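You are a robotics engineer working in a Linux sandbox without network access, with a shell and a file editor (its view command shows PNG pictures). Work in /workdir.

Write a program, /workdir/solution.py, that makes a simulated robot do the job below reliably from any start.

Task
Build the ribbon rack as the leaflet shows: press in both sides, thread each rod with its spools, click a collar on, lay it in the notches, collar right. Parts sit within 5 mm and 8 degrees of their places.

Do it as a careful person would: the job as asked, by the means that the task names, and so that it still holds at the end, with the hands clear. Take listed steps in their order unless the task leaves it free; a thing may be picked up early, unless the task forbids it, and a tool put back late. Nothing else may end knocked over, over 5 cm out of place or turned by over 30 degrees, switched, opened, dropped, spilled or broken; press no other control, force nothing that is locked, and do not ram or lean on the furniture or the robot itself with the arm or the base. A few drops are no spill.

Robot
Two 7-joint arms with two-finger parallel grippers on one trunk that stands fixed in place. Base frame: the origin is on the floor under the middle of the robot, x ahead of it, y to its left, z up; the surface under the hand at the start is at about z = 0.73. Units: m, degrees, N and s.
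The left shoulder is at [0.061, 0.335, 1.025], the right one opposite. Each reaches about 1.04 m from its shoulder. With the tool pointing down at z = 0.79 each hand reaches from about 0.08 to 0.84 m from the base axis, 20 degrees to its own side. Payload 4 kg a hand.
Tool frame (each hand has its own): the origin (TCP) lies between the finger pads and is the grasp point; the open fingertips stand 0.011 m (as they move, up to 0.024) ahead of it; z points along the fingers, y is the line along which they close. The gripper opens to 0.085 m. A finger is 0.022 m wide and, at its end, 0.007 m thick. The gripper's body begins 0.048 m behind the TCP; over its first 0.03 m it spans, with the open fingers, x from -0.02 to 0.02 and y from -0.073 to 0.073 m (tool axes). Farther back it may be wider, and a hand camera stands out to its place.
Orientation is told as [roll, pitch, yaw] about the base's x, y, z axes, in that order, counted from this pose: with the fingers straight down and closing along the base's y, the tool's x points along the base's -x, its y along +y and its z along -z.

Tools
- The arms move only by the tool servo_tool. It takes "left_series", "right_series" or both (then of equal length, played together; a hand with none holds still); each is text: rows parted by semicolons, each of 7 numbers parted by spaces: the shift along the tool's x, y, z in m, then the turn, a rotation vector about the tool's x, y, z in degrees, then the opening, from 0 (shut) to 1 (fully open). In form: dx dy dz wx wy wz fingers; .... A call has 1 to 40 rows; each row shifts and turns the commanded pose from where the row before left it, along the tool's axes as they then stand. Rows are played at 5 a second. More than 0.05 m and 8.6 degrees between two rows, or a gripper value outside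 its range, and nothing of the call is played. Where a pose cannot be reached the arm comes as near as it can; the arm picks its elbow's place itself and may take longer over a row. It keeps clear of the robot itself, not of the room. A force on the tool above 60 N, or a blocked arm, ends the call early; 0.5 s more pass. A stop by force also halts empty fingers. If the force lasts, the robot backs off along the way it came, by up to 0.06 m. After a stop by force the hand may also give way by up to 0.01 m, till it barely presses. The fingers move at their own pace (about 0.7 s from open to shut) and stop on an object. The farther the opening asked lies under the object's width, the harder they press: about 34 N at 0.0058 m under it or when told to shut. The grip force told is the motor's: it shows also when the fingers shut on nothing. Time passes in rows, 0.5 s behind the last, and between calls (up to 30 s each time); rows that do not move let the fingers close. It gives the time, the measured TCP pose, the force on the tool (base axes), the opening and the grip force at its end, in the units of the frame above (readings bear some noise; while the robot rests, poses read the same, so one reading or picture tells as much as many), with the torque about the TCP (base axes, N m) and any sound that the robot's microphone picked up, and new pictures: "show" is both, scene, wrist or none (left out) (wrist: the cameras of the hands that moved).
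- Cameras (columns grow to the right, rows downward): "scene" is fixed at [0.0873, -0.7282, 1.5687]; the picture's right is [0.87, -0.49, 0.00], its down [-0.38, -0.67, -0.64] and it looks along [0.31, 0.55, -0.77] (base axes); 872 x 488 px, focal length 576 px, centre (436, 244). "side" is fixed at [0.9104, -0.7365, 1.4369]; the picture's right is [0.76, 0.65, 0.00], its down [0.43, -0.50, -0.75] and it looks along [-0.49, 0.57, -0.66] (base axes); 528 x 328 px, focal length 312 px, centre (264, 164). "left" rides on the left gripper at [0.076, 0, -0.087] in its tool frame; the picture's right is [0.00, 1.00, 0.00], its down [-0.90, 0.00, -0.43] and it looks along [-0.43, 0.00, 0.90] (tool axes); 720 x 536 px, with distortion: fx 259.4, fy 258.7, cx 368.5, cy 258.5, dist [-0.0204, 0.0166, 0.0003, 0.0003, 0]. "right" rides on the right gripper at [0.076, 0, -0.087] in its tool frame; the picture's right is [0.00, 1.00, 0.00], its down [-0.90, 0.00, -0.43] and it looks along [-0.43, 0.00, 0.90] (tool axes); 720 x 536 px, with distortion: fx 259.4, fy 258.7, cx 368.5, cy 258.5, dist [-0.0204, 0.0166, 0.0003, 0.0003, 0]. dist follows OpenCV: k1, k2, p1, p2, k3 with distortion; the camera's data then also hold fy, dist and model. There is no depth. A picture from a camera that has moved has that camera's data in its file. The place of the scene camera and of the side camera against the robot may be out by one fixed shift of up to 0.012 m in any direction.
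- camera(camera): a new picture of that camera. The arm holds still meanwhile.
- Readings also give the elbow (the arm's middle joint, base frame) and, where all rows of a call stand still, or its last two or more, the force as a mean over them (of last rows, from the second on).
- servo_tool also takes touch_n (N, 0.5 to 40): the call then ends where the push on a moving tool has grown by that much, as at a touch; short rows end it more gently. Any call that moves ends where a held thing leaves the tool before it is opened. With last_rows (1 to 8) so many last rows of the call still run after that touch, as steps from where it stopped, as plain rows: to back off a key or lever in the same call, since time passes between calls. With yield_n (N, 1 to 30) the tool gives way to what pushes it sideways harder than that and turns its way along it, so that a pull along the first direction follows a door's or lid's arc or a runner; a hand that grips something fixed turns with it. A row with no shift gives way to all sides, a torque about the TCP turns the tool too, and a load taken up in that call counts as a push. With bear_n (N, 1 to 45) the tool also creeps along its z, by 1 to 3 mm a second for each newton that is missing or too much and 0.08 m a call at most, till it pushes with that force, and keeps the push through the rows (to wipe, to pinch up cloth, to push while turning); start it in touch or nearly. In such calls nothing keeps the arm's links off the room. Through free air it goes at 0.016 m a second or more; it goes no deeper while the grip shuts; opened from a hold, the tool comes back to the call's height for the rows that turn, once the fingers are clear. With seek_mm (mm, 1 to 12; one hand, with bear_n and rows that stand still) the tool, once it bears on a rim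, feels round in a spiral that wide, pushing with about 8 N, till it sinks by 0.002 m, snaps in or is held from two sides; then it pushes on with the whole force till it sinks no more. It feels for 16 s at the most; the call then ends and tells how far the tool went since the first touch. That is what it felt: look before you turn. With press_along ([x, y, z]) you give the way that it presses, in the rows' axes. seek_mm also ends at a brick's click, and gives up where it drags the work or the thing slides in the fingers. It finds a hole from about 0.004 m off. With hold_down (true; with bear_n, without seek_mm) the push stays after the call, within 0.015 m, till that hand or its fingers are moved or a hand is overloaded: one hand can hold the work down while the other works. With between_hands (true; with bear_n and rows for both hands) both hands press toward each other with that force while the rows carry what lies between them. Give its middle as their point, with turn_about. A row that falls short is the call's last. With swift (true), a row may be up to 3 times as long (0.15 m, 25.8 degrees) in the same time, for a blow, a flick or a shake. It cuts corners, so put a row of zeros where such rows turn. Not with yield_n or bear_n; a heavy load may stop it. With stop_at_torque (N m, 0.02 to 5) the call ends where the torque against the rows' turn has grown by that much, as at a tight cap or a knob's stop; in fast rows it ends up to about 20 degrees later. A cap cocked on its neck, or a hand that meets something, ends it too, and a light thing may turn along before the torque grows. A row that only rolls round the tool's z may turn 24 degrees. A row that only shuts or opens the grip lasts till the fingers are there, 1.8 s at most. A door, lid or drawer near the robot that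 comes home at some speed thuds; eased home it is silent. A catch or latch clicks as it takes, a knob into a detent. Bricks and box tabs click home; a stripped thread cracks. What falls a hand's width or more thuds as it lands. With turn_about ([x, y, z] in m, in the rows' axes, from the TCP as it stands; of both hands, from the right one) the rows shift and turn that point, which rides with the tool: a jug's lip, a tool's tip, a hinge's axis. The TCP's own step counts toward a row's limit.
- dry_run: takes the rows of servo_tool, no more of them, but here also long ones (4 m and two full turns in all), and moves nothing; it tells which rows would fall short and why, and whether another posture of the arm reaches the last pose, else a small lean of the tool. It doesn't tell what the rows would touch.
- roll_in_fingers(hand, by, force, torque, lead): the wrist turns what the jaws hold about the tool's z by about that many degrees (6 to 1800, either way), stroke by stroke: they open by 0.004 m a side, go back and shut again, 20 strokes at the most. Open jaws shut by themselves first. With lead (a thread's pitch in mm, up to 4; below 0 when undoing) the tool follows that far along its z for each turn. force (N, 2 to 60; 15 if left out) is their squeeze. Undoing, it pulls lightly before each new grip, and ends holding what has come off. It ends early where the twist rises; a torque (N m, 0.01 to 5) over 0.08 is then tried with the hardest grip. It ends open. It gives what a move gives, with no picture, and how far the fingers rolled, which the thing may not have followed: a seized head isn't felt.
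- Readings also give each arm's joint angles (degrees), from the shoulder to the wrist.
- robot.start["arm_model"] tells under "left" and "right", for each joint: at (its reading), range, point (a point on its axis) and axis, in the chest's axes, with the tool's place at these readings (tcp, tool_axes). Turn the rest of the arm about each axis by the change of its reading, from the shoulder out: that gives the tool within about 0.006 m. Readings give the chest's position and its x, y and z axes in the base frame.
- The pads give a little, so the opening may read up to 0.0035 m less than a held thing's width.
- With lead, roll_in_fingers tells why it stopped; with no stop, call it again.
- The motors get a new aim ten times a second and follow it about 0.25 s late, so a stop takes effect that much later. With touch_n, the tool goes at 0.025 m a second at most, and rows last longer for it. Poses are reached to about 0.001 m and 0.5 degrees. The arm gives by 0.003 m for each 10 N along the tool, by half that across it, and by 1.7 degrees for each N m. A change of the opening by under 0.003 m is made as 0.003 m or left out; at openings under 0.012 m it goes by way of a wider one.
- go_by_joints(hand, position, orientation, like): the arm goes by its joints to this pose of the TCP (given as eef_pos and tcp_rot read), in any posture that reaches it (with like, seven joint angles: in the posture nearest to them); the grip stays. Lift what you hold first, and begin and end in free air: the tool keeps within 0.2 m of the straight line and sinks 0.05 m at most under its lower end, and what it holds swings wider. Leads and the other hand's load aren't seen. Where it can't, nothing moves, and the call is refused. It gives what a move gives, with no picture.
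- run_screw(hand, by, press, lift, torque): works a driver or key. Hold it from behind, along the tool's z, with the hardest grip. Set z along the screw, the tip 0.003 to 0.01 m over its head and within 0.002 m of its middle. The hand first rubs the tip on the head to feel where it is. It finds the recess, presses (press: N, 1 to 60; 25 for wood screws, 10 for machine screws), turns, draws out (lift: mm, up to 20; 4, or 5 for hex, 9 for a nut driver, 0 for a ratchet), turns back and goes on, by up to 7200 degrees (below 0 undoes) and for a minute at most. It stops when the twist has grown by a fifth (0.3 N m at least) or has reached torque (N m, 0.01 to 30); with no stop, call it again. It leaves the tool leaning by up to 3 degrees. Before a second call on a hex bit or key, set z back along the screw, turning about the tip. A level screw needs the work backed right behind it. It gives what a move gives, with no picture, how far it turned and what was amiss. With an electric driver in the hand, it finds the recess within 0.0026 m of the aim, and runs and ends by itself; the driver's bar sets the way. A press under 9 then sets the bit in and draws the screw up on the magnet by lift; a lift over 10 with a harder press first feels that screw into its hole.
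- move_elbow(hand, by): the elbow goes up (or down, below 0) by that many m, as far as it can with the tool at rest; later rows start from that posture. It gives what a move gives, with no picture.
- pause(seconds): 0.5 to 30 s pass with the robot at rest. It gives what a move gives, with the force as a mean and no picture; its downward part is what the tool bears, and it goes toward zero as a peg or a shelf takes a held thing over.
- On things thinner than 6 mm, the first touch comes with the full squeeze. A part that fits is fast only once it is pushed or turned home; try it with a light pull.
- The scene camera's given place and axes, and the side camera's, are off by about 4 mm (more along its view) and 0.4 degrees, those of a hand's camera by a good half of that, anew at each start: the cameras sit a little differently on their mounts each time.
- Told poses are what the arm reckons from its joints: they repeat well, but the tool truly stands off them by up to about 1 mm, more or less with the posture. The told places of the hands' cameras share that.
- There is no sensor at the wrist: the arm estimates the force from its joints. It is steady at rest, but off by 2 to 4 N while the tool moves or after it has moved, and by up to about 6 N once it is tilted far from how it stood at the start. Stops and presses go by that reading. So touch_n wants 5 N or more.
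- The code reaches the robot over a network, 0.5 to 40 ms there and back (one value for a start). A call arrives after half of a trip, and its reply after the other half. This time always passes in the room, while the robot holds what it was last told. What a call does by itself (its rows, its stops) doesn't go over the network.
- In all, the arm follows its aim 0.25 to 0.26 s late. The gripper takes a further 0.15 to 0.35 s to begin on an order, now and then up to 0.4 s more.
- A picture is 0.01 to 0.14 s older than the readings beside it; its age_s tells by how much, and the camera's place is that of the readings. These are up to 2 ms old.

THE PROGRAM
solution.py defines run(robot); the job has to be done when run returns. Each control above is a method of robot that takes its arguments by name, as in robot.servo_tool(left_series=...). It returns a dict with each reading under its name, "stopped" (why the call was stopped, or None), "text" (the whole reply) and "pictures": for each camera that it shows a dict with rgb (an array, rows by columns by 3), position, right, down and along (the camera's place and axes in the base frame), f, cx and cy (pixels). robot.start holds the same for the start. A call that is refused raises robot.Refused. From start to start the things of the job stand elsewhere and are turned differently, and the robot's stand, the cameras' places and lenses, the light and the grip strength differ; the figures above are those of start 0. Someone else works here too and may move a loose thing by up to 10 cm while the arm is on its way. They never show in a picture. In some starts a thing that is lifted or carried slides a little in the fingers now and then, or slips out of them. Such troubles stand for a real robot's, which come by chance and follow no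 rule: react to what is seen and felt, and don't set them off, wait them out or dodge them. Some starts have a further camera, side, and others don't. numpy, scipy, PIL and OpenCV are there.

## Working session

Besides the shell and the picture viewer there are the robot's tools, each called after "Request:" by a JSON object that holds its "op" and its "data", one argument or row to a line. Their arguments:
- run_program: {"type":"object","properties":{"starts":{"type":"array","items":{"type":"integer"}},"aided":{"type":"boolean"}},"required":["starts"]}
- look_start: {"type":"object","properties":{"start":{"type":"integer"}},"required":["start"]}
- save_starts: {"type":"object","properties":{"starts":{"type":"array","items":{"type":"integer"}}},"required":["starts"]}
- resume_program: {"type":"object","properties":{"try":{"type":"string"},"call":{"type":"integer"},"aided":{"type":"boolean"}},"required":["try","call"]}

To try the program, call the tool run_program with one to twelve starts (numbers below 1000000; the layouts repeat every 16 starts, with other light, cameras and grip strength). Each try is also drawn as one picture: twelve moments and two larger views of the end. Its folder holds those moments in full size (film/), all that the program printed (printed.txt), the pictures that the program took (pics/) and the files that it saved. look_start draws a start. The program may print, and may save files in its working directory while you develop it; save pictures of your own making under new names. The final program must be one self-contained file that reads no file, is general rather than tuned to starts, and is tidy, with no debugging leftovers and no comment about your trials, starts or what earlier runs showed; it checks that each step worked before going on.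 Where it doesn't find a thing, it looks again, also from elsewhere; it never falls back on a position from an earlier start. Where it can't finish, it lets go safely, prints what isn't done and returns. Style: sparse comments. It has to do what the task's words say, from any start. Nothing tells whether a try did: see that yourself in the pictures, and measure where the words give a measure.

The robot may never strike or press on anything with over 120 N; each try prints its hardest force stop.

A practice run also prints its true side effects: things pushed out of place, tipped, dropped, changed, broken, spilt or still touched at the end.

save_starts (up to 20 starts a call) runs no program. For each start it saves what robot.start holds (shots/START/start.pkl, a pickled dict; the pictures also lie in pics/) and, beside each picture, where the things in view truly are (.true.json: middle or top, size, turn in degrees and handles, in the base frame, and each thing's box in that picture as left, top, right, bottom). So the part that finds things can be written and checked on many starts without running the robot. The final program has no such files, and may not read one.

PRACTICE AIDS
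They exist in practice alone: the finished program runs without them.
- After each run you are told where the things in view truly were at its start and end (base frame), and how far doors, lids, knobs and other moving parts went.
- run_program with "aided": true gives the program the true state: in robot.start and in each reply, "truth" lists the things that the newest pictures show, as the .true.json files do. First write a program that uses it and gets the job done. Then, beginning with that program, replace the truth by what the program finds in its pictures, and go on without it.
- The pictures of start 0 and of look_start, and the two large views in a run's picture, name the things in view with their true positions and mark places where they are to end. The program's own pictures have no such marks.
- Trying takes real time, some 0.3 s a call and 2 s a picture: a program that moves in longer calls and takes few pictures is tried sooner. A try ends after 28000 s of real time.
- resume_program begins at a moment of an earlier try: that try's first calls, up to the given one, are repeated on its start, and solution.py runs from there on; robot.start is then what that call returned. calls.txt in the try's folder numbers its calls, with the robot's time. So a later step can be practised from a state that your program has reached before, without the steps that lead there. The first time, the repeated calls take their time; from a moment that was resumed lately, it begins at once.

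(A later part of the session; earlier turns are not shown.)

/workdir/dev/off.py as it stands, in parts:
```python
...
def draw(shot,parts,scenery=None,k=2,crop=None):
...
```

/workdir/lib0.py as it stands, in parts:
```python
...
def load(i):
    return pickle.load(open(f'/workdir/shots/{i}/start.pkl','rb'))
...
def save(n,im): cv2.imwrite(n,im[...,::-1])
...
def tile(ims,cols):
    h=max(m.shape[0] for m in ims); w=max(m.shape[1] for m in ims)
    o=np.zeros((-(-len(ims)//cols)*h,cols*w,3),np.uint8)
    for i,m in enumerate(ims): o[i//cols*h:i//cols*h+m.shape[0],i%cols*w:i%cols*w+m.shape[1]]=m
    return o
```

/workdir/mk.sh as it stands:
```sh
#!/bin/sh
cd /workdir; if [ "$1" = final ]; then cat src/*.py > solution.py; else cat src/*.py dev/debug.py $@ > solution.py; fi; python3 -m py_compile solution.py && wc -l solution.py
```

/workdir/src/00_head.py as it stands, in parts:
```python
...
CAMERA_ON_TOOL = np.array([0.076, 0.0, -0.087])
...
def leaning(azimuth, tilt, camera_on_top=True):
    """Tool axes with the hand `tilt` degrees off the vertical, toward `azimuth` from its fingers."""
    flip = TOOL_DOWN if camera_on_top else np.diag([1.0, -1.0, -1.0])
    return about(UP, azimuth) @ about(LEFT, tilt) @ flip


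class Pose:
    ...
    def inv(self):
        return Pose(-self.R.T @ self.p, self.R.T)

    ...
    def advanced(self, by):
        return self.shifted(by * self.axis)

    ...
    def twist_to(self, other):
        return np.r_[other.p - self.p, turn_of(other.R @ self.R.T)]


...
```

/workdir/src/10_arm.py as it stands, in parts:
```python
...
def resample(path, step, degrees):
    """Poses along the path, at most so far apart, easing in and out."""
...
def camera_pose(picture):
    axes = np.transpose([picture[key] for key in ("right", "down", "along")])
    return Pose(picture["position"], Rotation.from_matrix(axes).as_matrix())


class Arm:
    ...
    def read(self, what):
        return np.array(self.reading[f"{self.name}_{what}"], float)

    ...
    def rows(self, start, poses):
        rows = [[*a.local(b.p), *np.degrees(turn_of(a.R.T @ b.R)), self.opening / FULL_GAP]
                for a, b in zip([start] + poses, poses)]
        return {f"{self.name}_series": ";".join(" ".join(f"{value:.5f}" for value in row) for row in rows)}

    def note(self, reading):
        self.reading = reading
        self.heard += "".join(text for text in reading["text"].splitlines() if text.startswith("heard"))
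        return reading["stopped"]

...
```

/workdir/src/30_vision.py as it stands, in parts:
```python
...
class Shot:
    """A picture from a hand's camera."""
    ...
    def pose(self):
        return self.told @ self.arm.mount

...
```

View /workdir/runs/010_start20/film.png

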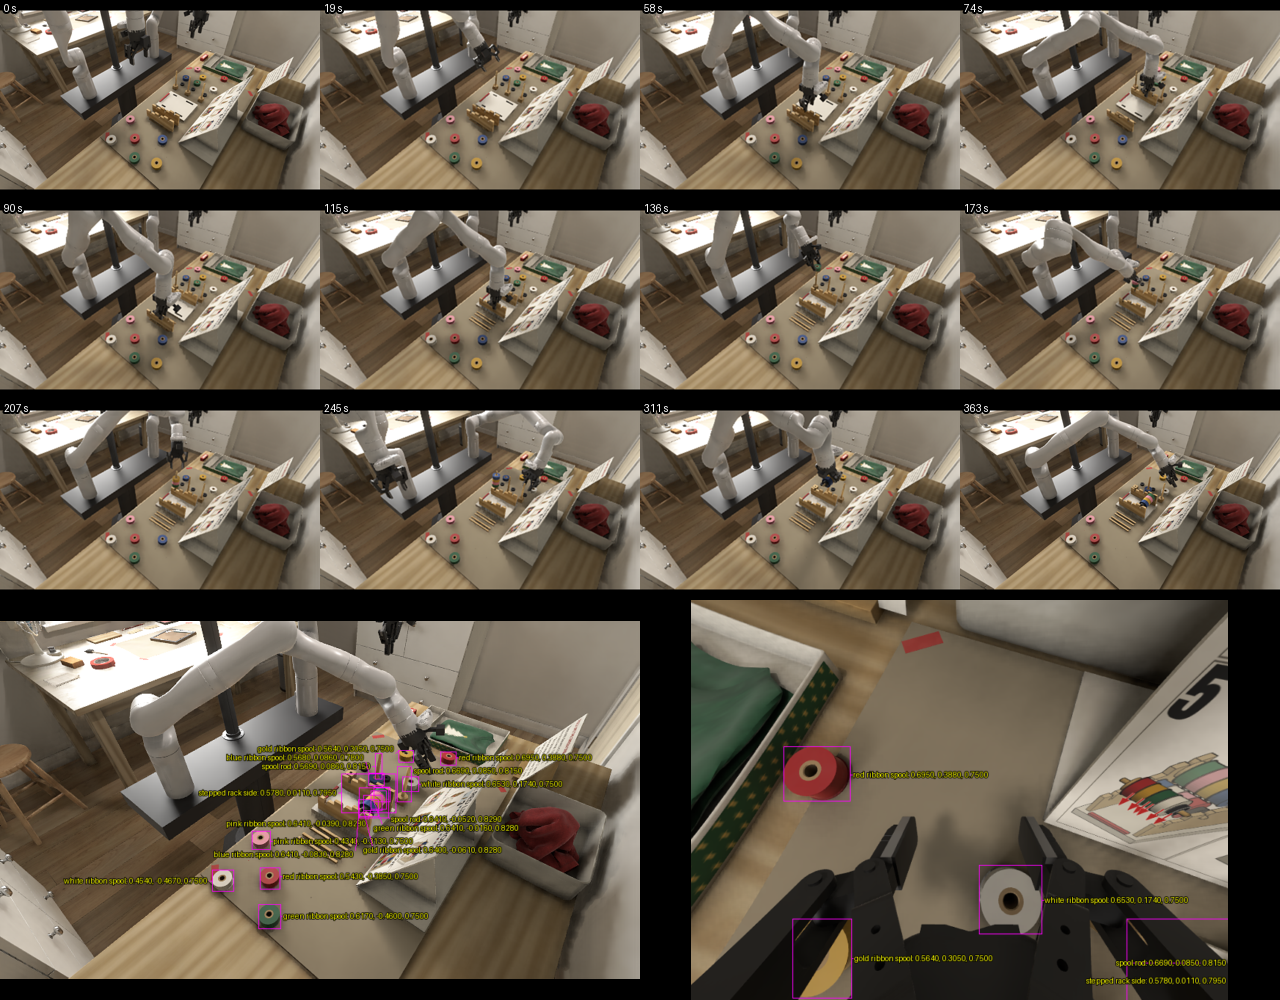

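```bash
cd /workdir && cat runs/010_start20/log.txt | grep -v "^ *[0-9.]*      " | cut -c1-190 | tail -42; grep -c "stopped in row" runs/010_start20/log.txt; grep -m1 "stopped in row" runs/010_start20/log.txt
cat > dev/e6.py <<'EOF'
def run(robot):
    arm = Arm(robot, "right")
    aimed = arm.pose
    def go(goal, speed, n=4):
        nonlocal aimed
        poses = resample([aimed, goal], speed / 5, 8)
        arm.note(robot.servo_tool(**arm.rows(aimed, poses))); aimed = goal
        out = []
        for k in range(n):
            d = goal.twist_to(arm.pose); out.append("%.1f %s %s" % (arm.reading["time_s"], d[:3] * 1e3, np.degrees(d[3:]).round(2)))
            if k == 0:
                p = robot.camera(camera="right")["pictures"]["right"]; d = goal.twist_to(camera_pose(p) @ arm.lens.inv); out.append("cam %s" % (d[:3] * 1e3))
            arm.note(robot.pause(seconds=0.5))
        print(" | ".join(out))
    np.set_printoptions(precision=2)
    go(Pose([0.55, -0.1, 0.95], leaning(180, 0)), 0.2)
    go(Pose([0.55, -0.1, 0.90], leaning(180, 0)), 0.06)
    go(Pose([0.55, -0.098, 0.90], leaning(180, 0)), 0.06)
    go(Pose([0.551, -0.098, 0.90], leaning(180, 0)), 0.06)
    go(Pose([0.551, -0.099, 0.90], leaning(180, 0)), 0.06)
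    go(Pose([0.5, 0.05, 0.95], leaning(200, 38)), 0.2)
    go(Pose([0.5, 0.05, 0.93], leaning(200, 38)), 0.02)
    go(Pose([0.5, 0.049, 0.93], leaning(200, 38)), 0.02)
    print(arm.reading["text"])
EOF
./mk.sh dev/e6.py
```

```text
 235.4   plan collar [ 89.2 200.3   4.8] 0.44 left az60 tilt16 cam+0.3 in part [ 2.   3.5 21.2] open 46 0.2s
 235.4   plan collar [-91.  200.2   5.7] 0.56 right az133 tilt16 cam+0.3 in part [-2.5  3.  20.7] open 46 0.3s
 235.4   plan collar [ -0.9 200.2   5.1] 0.49 right az157 tilt15 cam+0.3 in part [-3.8  1.4 21.1] open 46 0.2s
 244.6   shot 26 left lag 1.31 j [  1.  63. -28.  51.   9.  75. 104.]
 244.6   fit collar 0.73 moved [ 0.2  0.6 -0. ] tilt 1.4
 256.1   shot 27 left lag 1.80 j [  1.  34. -34.  92.   4.  57.  90.]
 256.1   measure az68 tilt14 cam+0.3 [57. 72.] [ 52. 105.] hold [ 2.1 -0.4 -0.3] [ 0.2 -7.6  0.1] targets [-1.9  0.6 -0.1] gap 30.0
 257.7   shot 28 left lag 1.01 j [  4.  39. -38.  86.   4.  65. 101.]
 257.7   measure az52 tilt19 cam+0.3 [59. 97.] [44. 57.] hold [-0.1 -0.1  0. ] [ 0. -3. -0.] targets [ 0.6 -0.3 -0. ] gap 30.0
 259.1   shot 29 left lag 1.32 j [  7.  40. -39.  86.   1.  65. 104.]
 259.1   measure az53 tilt23 cam+0.4 [59. 99.] [44. 18.] hold [ 0.3  0.  -0.4] [-0.  -0.9  0. ] targets [ 0.3  0.7 -0. ] gap 30.0
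 263.7   lower 0.020483151439090297
 266.5   shot 30 left lag 1.51 j [  7.  41. -39.  86.   1.  66. 104.]
 266.5   fit rod 0.84 moved [-0.3 -0.4 -0.3] tilt 1.9
 266.5 CLICK_COLLAR rod
 279.6   press True
 281.1 LAY rod 0
 281.1   plan rod [-104.6  136.1   75.3] 0.01 right az180 tilt61 cam-0.9 in part [-10.4   0.   76. ] open 66 0.1s
 291.9   shot 31 right lag 0.53 j [  49.   54.  -36.  109. -104.   83.  -30.]
 291.9   fit rod 0.67 moved [ 0.5 -1.7  0.6] tilt 0.4
 302.8   SWING right [ 45.  40. -42. 105. -94.  81. -47.] [ 13.  43.   0.  58.  29.  74. -84.]
 312.8   shot 32 right lag 0.43 j [ 10.  49.  -4.  70.  31.  57. -93.]
 312.8   measure az269 tilt29 cam+0.5 [59. 92.] [193.  10.] hold [ 1.9  0.  -2.8] [-0.2  2.   0.4] targets [-0.3  0.   0. ] gap 49.9
 318.2   lower -0.000623879346404177
 321.4   shot 33 right lag 0.35 j [ 12.  48.  -3.  68.  28.  60. -90.]
 321.4   fit rod 0.73 moved [ 0.4 -0.3  0.1] tilt 90.7
 321.4 THREAD rod blue
 321.4   plan blue spool [-106.1  270.1   10.7] 0.16 right az159 tilt37 cam+0.6 in part [-3.6  1.3 11.8] open 66 0.1s
 326.3   shot 34 right lag 0.66 j [88. 71. 52. 55. 12. 63. 81.]
 326.3   fit blue spool 0.98 moved [ 1.1 -1.   0.1] tilt 0.4
 337.7   shot 35 right lag 0.79 j [81. 56. 54. 70.  8. 54. 68.]
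 337.7   measure az156 tilt37 cam+0.6 [89.  0.] [70.  0.] hold [-0.2  0.   0.1] [-0.   0.9 -0. ] targets [0. 0. 0.] gap 49.6
 346.5   lower -0.00012027918451729125
 350.5   shot 36 right lag 1.01 j [80. 56. 54. 70.  9. 55. 67.]
 350.5   fit rod 0.79 moved [-0.5  0.  -0.1] tilt 0.7
 350.5 THREAD rod white
 350.5   plan white spool [112.1 275.4  10.6] 0.30 right az199 tilt38 cam+0.6 in part [-3.7 -1.3 12. ] open 66 0.1s
 350.5   plan white spool [-120.6 -416.8   10.8] 0.46 left az119 tilt37 cam+0.6 in part [-1.9  3.3 11.8] open 66 0.1s
 353.3   shot 37 right lag 0.59 j [58. 66. 28. 54. 10. 30. 26.]
 353.3   fit white spool 0.98 moved [ 1.3 -1.4  0.5] tilt 0.5
 363.2 TROUBLE thread the white spool was missed
 363.2 END ['white spool'] cpu 21
1
 263.7      left [-100.3  142.8  165.9] F [-2.3  1.8 -0.3] gap 30.0 stopped in row 3 (left hand): the force on the tool changed by as much as was asked; the commanded pose now lies on the row's line, as far along as the tool got
1605 solution.py
```

Request:
{"op": "run_program", "data": {
  "starts": [4]
}}

```text
start 4: the program ran to its end; ended at 42 s after 48 calls; force stops 0; side effects: none; picture: runs/011_start4/film.png
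truly, at the start (base frame, m): spool rod middle [0.469, 0.085, 0.815], turned -90.0 degrees; red ribbon spool middle [0.543, -0.385, 0.75], turned 146.0 degrees; gold ribbon spool middle [0.564, 0.305, 0.75], turned -90.0 degrees; green ribbon spool middle [0.617, -0.46, 0.75], turned 85.0 degrees; white ribbon spool middle [0.687, 0.225, 0.75], turned 83.0 degrees; spool rod middle [0.569, 0.085, 0.815], turned -90.0 degrees; blue ribbon spool middle [0.469, 0.22, 0.75], turned -90.0 degrees; white ribbon spool middle [0.454, -0.467, 0.75], turned 38.0 degrees; pink ribbon spool middle [0.481, 0.371, 0.75], turned 67.0 degrees; red ribbon spool middle [0.695, 0.388, 0.75], turned -35.0 degrees; spool rod middle [0.669, 0.085, 0.815], turned -90.0 degrees; green ribbon spool middle [0.564, 0.22, 0.75], turned -90.0 degrees; pink ribbon spool middle [0.434, -0.313, 0.75], turned 121.0 degrees; gold ribbon spool middle [0.716, -0.416, 0.75], turned 141.0 degrees; blue ribbon spool middle [0.659, -0.3, 0.75], turned -90.0 degrees; stepped rack side middle [0.579, -0.175, 0.787], turned -90.0 degrees
truly, at the end (base frame, m): spool rod middle [0.469, 0.085, 0.815], turned -90.0 degrees; red ribbon spool middle [0.543, -0.385, 0.75], turned 146.0 degrees; gold ribbon spool middle [0.564, 0.305, 0.75], turned -90.0 degrees; green ribbon spool middle [0.617, -0.46, 0.75], turned 85.0 degrees; white ribbon spool middle [0.687, 0.225, 0.75], turned 83.0 degrees; spool rod middle [0.569, 0.085, 0.815], turned -90.0 degrees; blue ribbon spool middle [0.469, 0.22, 0.75], turned -90.0 degrees; white ribbon spool middle [0.454, -0.467, 0.75], turned 38.0 degrees; pink ribbon spool middle [0.481, 0.371, 0.75], turned 67.0 degrees; red ribbon spool middle [0.695, 0.388, 0.75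], turned -35.0 degrees; spool rod middle [0.669, 0.085, 0.815], turned -90.0 degrees; green ribbon spool middle [0.564, 0.22, 0.75], turned -90.0 degrees; pink ribbon spool middle [0.434, -0.313, 0.75], turned 121.0 degrees; gold ribbon spool middle [0.716, -0.416, 0.75], turned 141.0 degrees; blue ribbon spool middle [0.659, -0.3, 0.75], turned -90.0 degrees; stepped rack side middle [0.579, -0.175, 0.787], turned -90.0 degrees

8.5 [-68.6 -35.1  69.4] [   0.32   -0.04 -102.9 ] | cam [-68.16 -34.29  69.62] | 9.5 [-68.5 -35.1  69.9] [   0.32   -0.04 -102.9 ] | 10.5 [-68.5 -35.1  69.8] [   0.32   -0.04 -102.9 ] | 11.6 [-68.5 -35.1  69.8] [   0.32   -0.04 -102.9 ]
13.2 [-67.4 -37.9  70. ] [   0.32   -0.04 -102.9 ] | cam [-66.98 -37.29  69.94] | 14.3 [-67.5 -37.8  70. ] [   0.32   -0.04 -102.9 ] | 15.3 [-67.5 -37.8  70. ] [   0.32   -0.04 -102.9 ] | 16.3 [-67.5 -37.8  70. ] [   0.32   -0.04 -102.9 ]
18.0 [-67.5 -38.5  70.2] [   0.32   -0.04 -102.9 ] | cam [-67.25 -37.57  70.07] | 19.0 [-67.6 -38.4  70.1] [   0.32   -0.04 -102.9 ] | 20.0 [-67.6 -38.4  70.1] [   0.32   -0.04 -102.9 ] | 21.0 [-67.6 -38.4  70.1] [   0.32   -0.04 -102.9 ]
22.7 [-69.  -37.7  70. ] [   0.32   -0.04 -102.9 ] | cam [-68.56 -36.87  70.16] | 23.7 [-69.  -37.7  70. ] [   0.32   -0.04 -102.9 ] | 24.7 [-69.  -37.6  70. ] [   0.32   -0.04 -102.9 ] | 25.8 [-69.  -37.6  70. ] [   0.32   -0.04 -102.9 ]
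27.6 [  -9.3 -185.2   22.5] [  28.92   32.22 -117.1 ] | cam [  -9.04 -184.42   22.44] | 28.6 [  -9.4 -185.2   22.6] [  29.01   32.14 -117.07] | 29.6 [  -9.4 -185.2   22.5] [  29.01   32.14 -117.07] | 30.6 [  -9.4 -185.2   22.5] [  29.01   32.14 -117.07]
33.3 [  -6.8 -173.7   26.5] [  29.01   32.14 -117.07] | cam [  -6.18 -173.08   26.71] | 34.4 [  -6.9 -173.8   26.4] [  29.01   32.14 -117.07] | 35.4 [  -6.8 -173.8   26.5] [  29.01   32.14 -117.07] | 36.4 [  -6.8 -173.8   26.4] [  29.01   32.14 -117.07]
38.1 [  -7.6 -172.6   26.7] [  28.93   32.05 -117.09] | cam [  -7.37 -171.5    26.9 ] | 39.1 [  -7.5 -172.6   26.5] [  29.01   32.14 -117.07] | 40.1 [  -7.5 -172.5   26.6] [  29.01   32.14 -117.07] | 41.1 [  -7.5 -172.5   26.6] [  29.01   32.14 -117.07]
time_s: 42.1
left_eef_pos: [0.4963, 0.2217, 0.9888]
left_tcp_rot: [0.0, 0.0, 0.0]
left_contact_force: [-0.4, 0.2, -0.3]
left_mean force: [-0.44, 0.09, -0.25]
left_ft_torque: [-0.07, -0.05, 0.02]
left_finger_gap: 0.0851
left_finger_force: 0.0
left_joint angles: [-26.5, 40.5, -72.4, 88.3, 39.0, 80.0, 131.1]
left_elbow: [0.2956, 0.4588, 1.349]
right_eef_pos: [0.4925, -0.1236, 0.9565]
right_tcp_rot: [-0.7, 2.2, 78.0]
right_contact_force: [0.2, -1.4, 0.6]
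right_mean force: [0.25, -1.43, 0.63]
right_ft_torque: [0.18, 0.1, 0.03]
right_finger_gap: 0.0851
right_finger_force: 0.1
right_joint angles: [-7.8, 74.5, -111.4, 85.0, 75.8, 114.2, 175.1]
right_elbow: [0.4581, -0.3982, 1.1429]
chest position: [0.0, -0.0, 1.0248]
chest axes: [[1.0, 0.0, 0.0], [0.0, 1.0, 0.0], [0.0, 0.0, 1.0]]
```

```bash
cd /workdir && cat > /tmp/f.py <<'EOF'
exec(open('/workdir/dev/off.py').read())
for run in sys.argv[1:]:
    st=pickle.load(open('runs/%s/start.pkl'%run,'rb'))
    class R: start=st
    A={h:Arm(R,h) for h in('left','right')}
    for h in A: print(h,'lens',A[h].lens.p*1e3)
    for f in sorted(glob.glob('runs/%s/s0*.pkl'%run))[::2]:
        s=pickle.load(open(f,'rb')); a=A[s['hand']]; a.reading=s['read']
        c=camera_pose(s['pic']); L=a.pose.inv@c; d=a.lens.twist_to(L)
        print(f[-8:-4],s['hand'][0],'tool frame',d[:3]*1e3,np.degrees(d[3:]),'base',a.pose.R@d[:3]*1e3, 'vs nominal base', (c.p-a.pose@CAMERA_ON_TOOL)*1e3,'age',s['pic'].get('age_s'))
    print(s['pic'].keys(), s['pic']['position'], s['pic']['right'])
EOF
python3 /tmp/f.py 010_start4
```

```text
left lens [ 74.5  -0.1 -86.8]
right lens [ 76.2    0.63 -86.5 ]
s000 r tool frame [ 0.04 -0.88 -0.06] [-0.01  0.12  0.02] base [-0.65 -0.6   0.02] vs nominal base [-0.37  0.04 -0.42] age 0.03
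s002 r tool frame [ 0.08 -0.94  0.21] [ 0.11  0.06 -0.08] base [-0.91  0.34 -0.03] vs nominal base [-0.35  0.39 -0.64] age 0.053
s004 r tool frame [-0.3  -0.45 -0.15] [0.04 0.06 0.02] base [ 0.02 -0.56 -0.  ] vs nominal base [ 0.29  0.2  -0.2 ] age 0.043
s006 l tool frame [ 0.84 -0.77  0.58] [ 0.01 -0.02  0.06] base [ 0.38 -1.21 -0.19] vs nominal base [ 1.32 -0.03 -0.25] age 0.049
s008 l tool frame [ 1.02 -1.32 -0.04] [ 0.05 -0.1  -0.03] base [ 1.33 -0.67  0.74] vs nominal base [ 1.41  0.19 -0.5 ] age 0.043
s010 r tool frame [-1.   -0.92 -0.1 ] [0.08 0.04 0.01] base [-1.    0.91  0.1 ] vs nominal base [-0.8   0.28 -0.4 ] age 0.034
s012 r tool frame [-0.65 -0.88 -0.03] [ 0.17  0.01 -0.05] base [-0.65  0.88  0.03] vs nominal base [-0.45  0.25 -0.47] age 0.022
s014 r tool frame [-0.74 -1.39  0.14] [ 0.15  0.07 -0.05] base [-1.45  0.27 -0.56] vs nominal base [-0.67  0.35 -0.84] age 0.028
s016 r tool frame [-0.5  -0.92  0.51] [ 0.11  0.12 -0.01] base [-0.92 -0.11 -0.71] vs nominal base [-0.29  0.36 -0.99] age 0.036
s018 l tool frame [1.7  0.89 0.53] [ 0.17 -0.    0.05] base [1.86 0.39 0.6 ] vs nominal base [ 0.97 -0.21 -0.47] age 0.032
s020 r tool frame [-0.94 -1.31 -0.17] [0.1  0.01 0.03] base [-1.38  0.71 -0.47] vs nominal base [-0.66  0.4  -0.73] age 0.038
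s022 r tool frame [-0.99 -1.16 -0.1 ] [ 0.09  0.02 -0.  ] base [-1.03  1.01 -0.49] vs nominal base [-0.47  0.47 -0.78] age 0.051
s024 r tool frame [-1.38 -0.77 -0.55] [ 0.17 -0.03 -0.05] base [-0.35  1.59 -0.4 ] vs nominal base [-0.54  0.83 -0.67] age 0.021
s026 l tool frame [ 0.37 -0.88 -0.11] [ 0.06 -0.   -0.01] base [ 0.6  -0.72  0.22] vs nominal base [ 1.39  0.42 -0.4 ] age 0.024
s028 l tool frame [ 0.6  -0.78 -0.31] [ 0.06 -0.03 -0.04] base [ 0.44 -0.83  0.43] vs nominal base [ 1.21  0.33 -0.15] age 0.026
dict_keys(['position', 'right', 'down', 'along', 'f', 'cx', 'cy', 'fy', 'dist', 'model', 'age_s', 'rgb']) [0.45 0.04 1.02] [-0.86  0.5   0.04]
```

```bash
cd /workdir && cat >> dev/off.py <<'EOF'
def _rebuild(x, memo):
    if isinstance(x, list): return [_rebuild(v, memo) for v in x]
    if isinstance(x, dict) and "__class__" in x:
        if id(x) not in memo:
            memo[id(x)] = o = object.__new__(globals()[x["__class__"]])
            o.__dict__.update({k: _rebuild(v, memo) for k, v in x.items() if k != "__class__"})
        return memo[id(x)]
    if isinstance(x, dict): return {k: _rebuild(v, memo) for k, v in x.items()}
    return x
_ARMS = {}
def shot_of(run, n):
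    """(shot, scene) as they were when picture n of that run was taken"""
    run = sorted(glob.glob('/workdir/runs/%s' % run))[-1]
    if run not in _ARMS:
        st = pickle.load(open(run + '/start.pkl', 'rb'))
        class R: start = st
        _ARMS[run] = {h: Arm(R, h) for h in ('left', 'right')}
    s = pickle.load(open(run + '/s%03d.pkl' % n, 'rb')); a = _ARMS[run][s['hand']]; a.reading = s['read']
    W, a.held, a.hold, a.mount, a.width = _rebuild(pickle.loads(s['state']), {})
    shot = Shot(s['pic'], a); a.bias = np.zeros(6); a.bias = a.pose.twist_to(shot.tool)
    return shot, W
def show(run, ns, name='v/x.png', k=2, r=None, cols=2, raw=False, gain=1.0):
    ims = []
    for n in ns:
        s, W = shot_of(run, n); s.image = s.image * gain
        if s.arm.held: s.arm.held.pose = s.tool @ s.arm.hold
        crop = (s.tool.advanced(0.02).p, r) if r else None
        if raw: ims.append(draw(s, [], k=k, crop=crop))
        ims.append(draw(s, W.parts, k=k, crop=crop))
    save('/workdir/' + name, tile(ims, cols))
EOF
python3 -c "
exec(open('dev/off.py').read())
show('010_start20',[27,29],k=4,r=300,raw=True,gain=1.3)"
```

```text
(no output)
```

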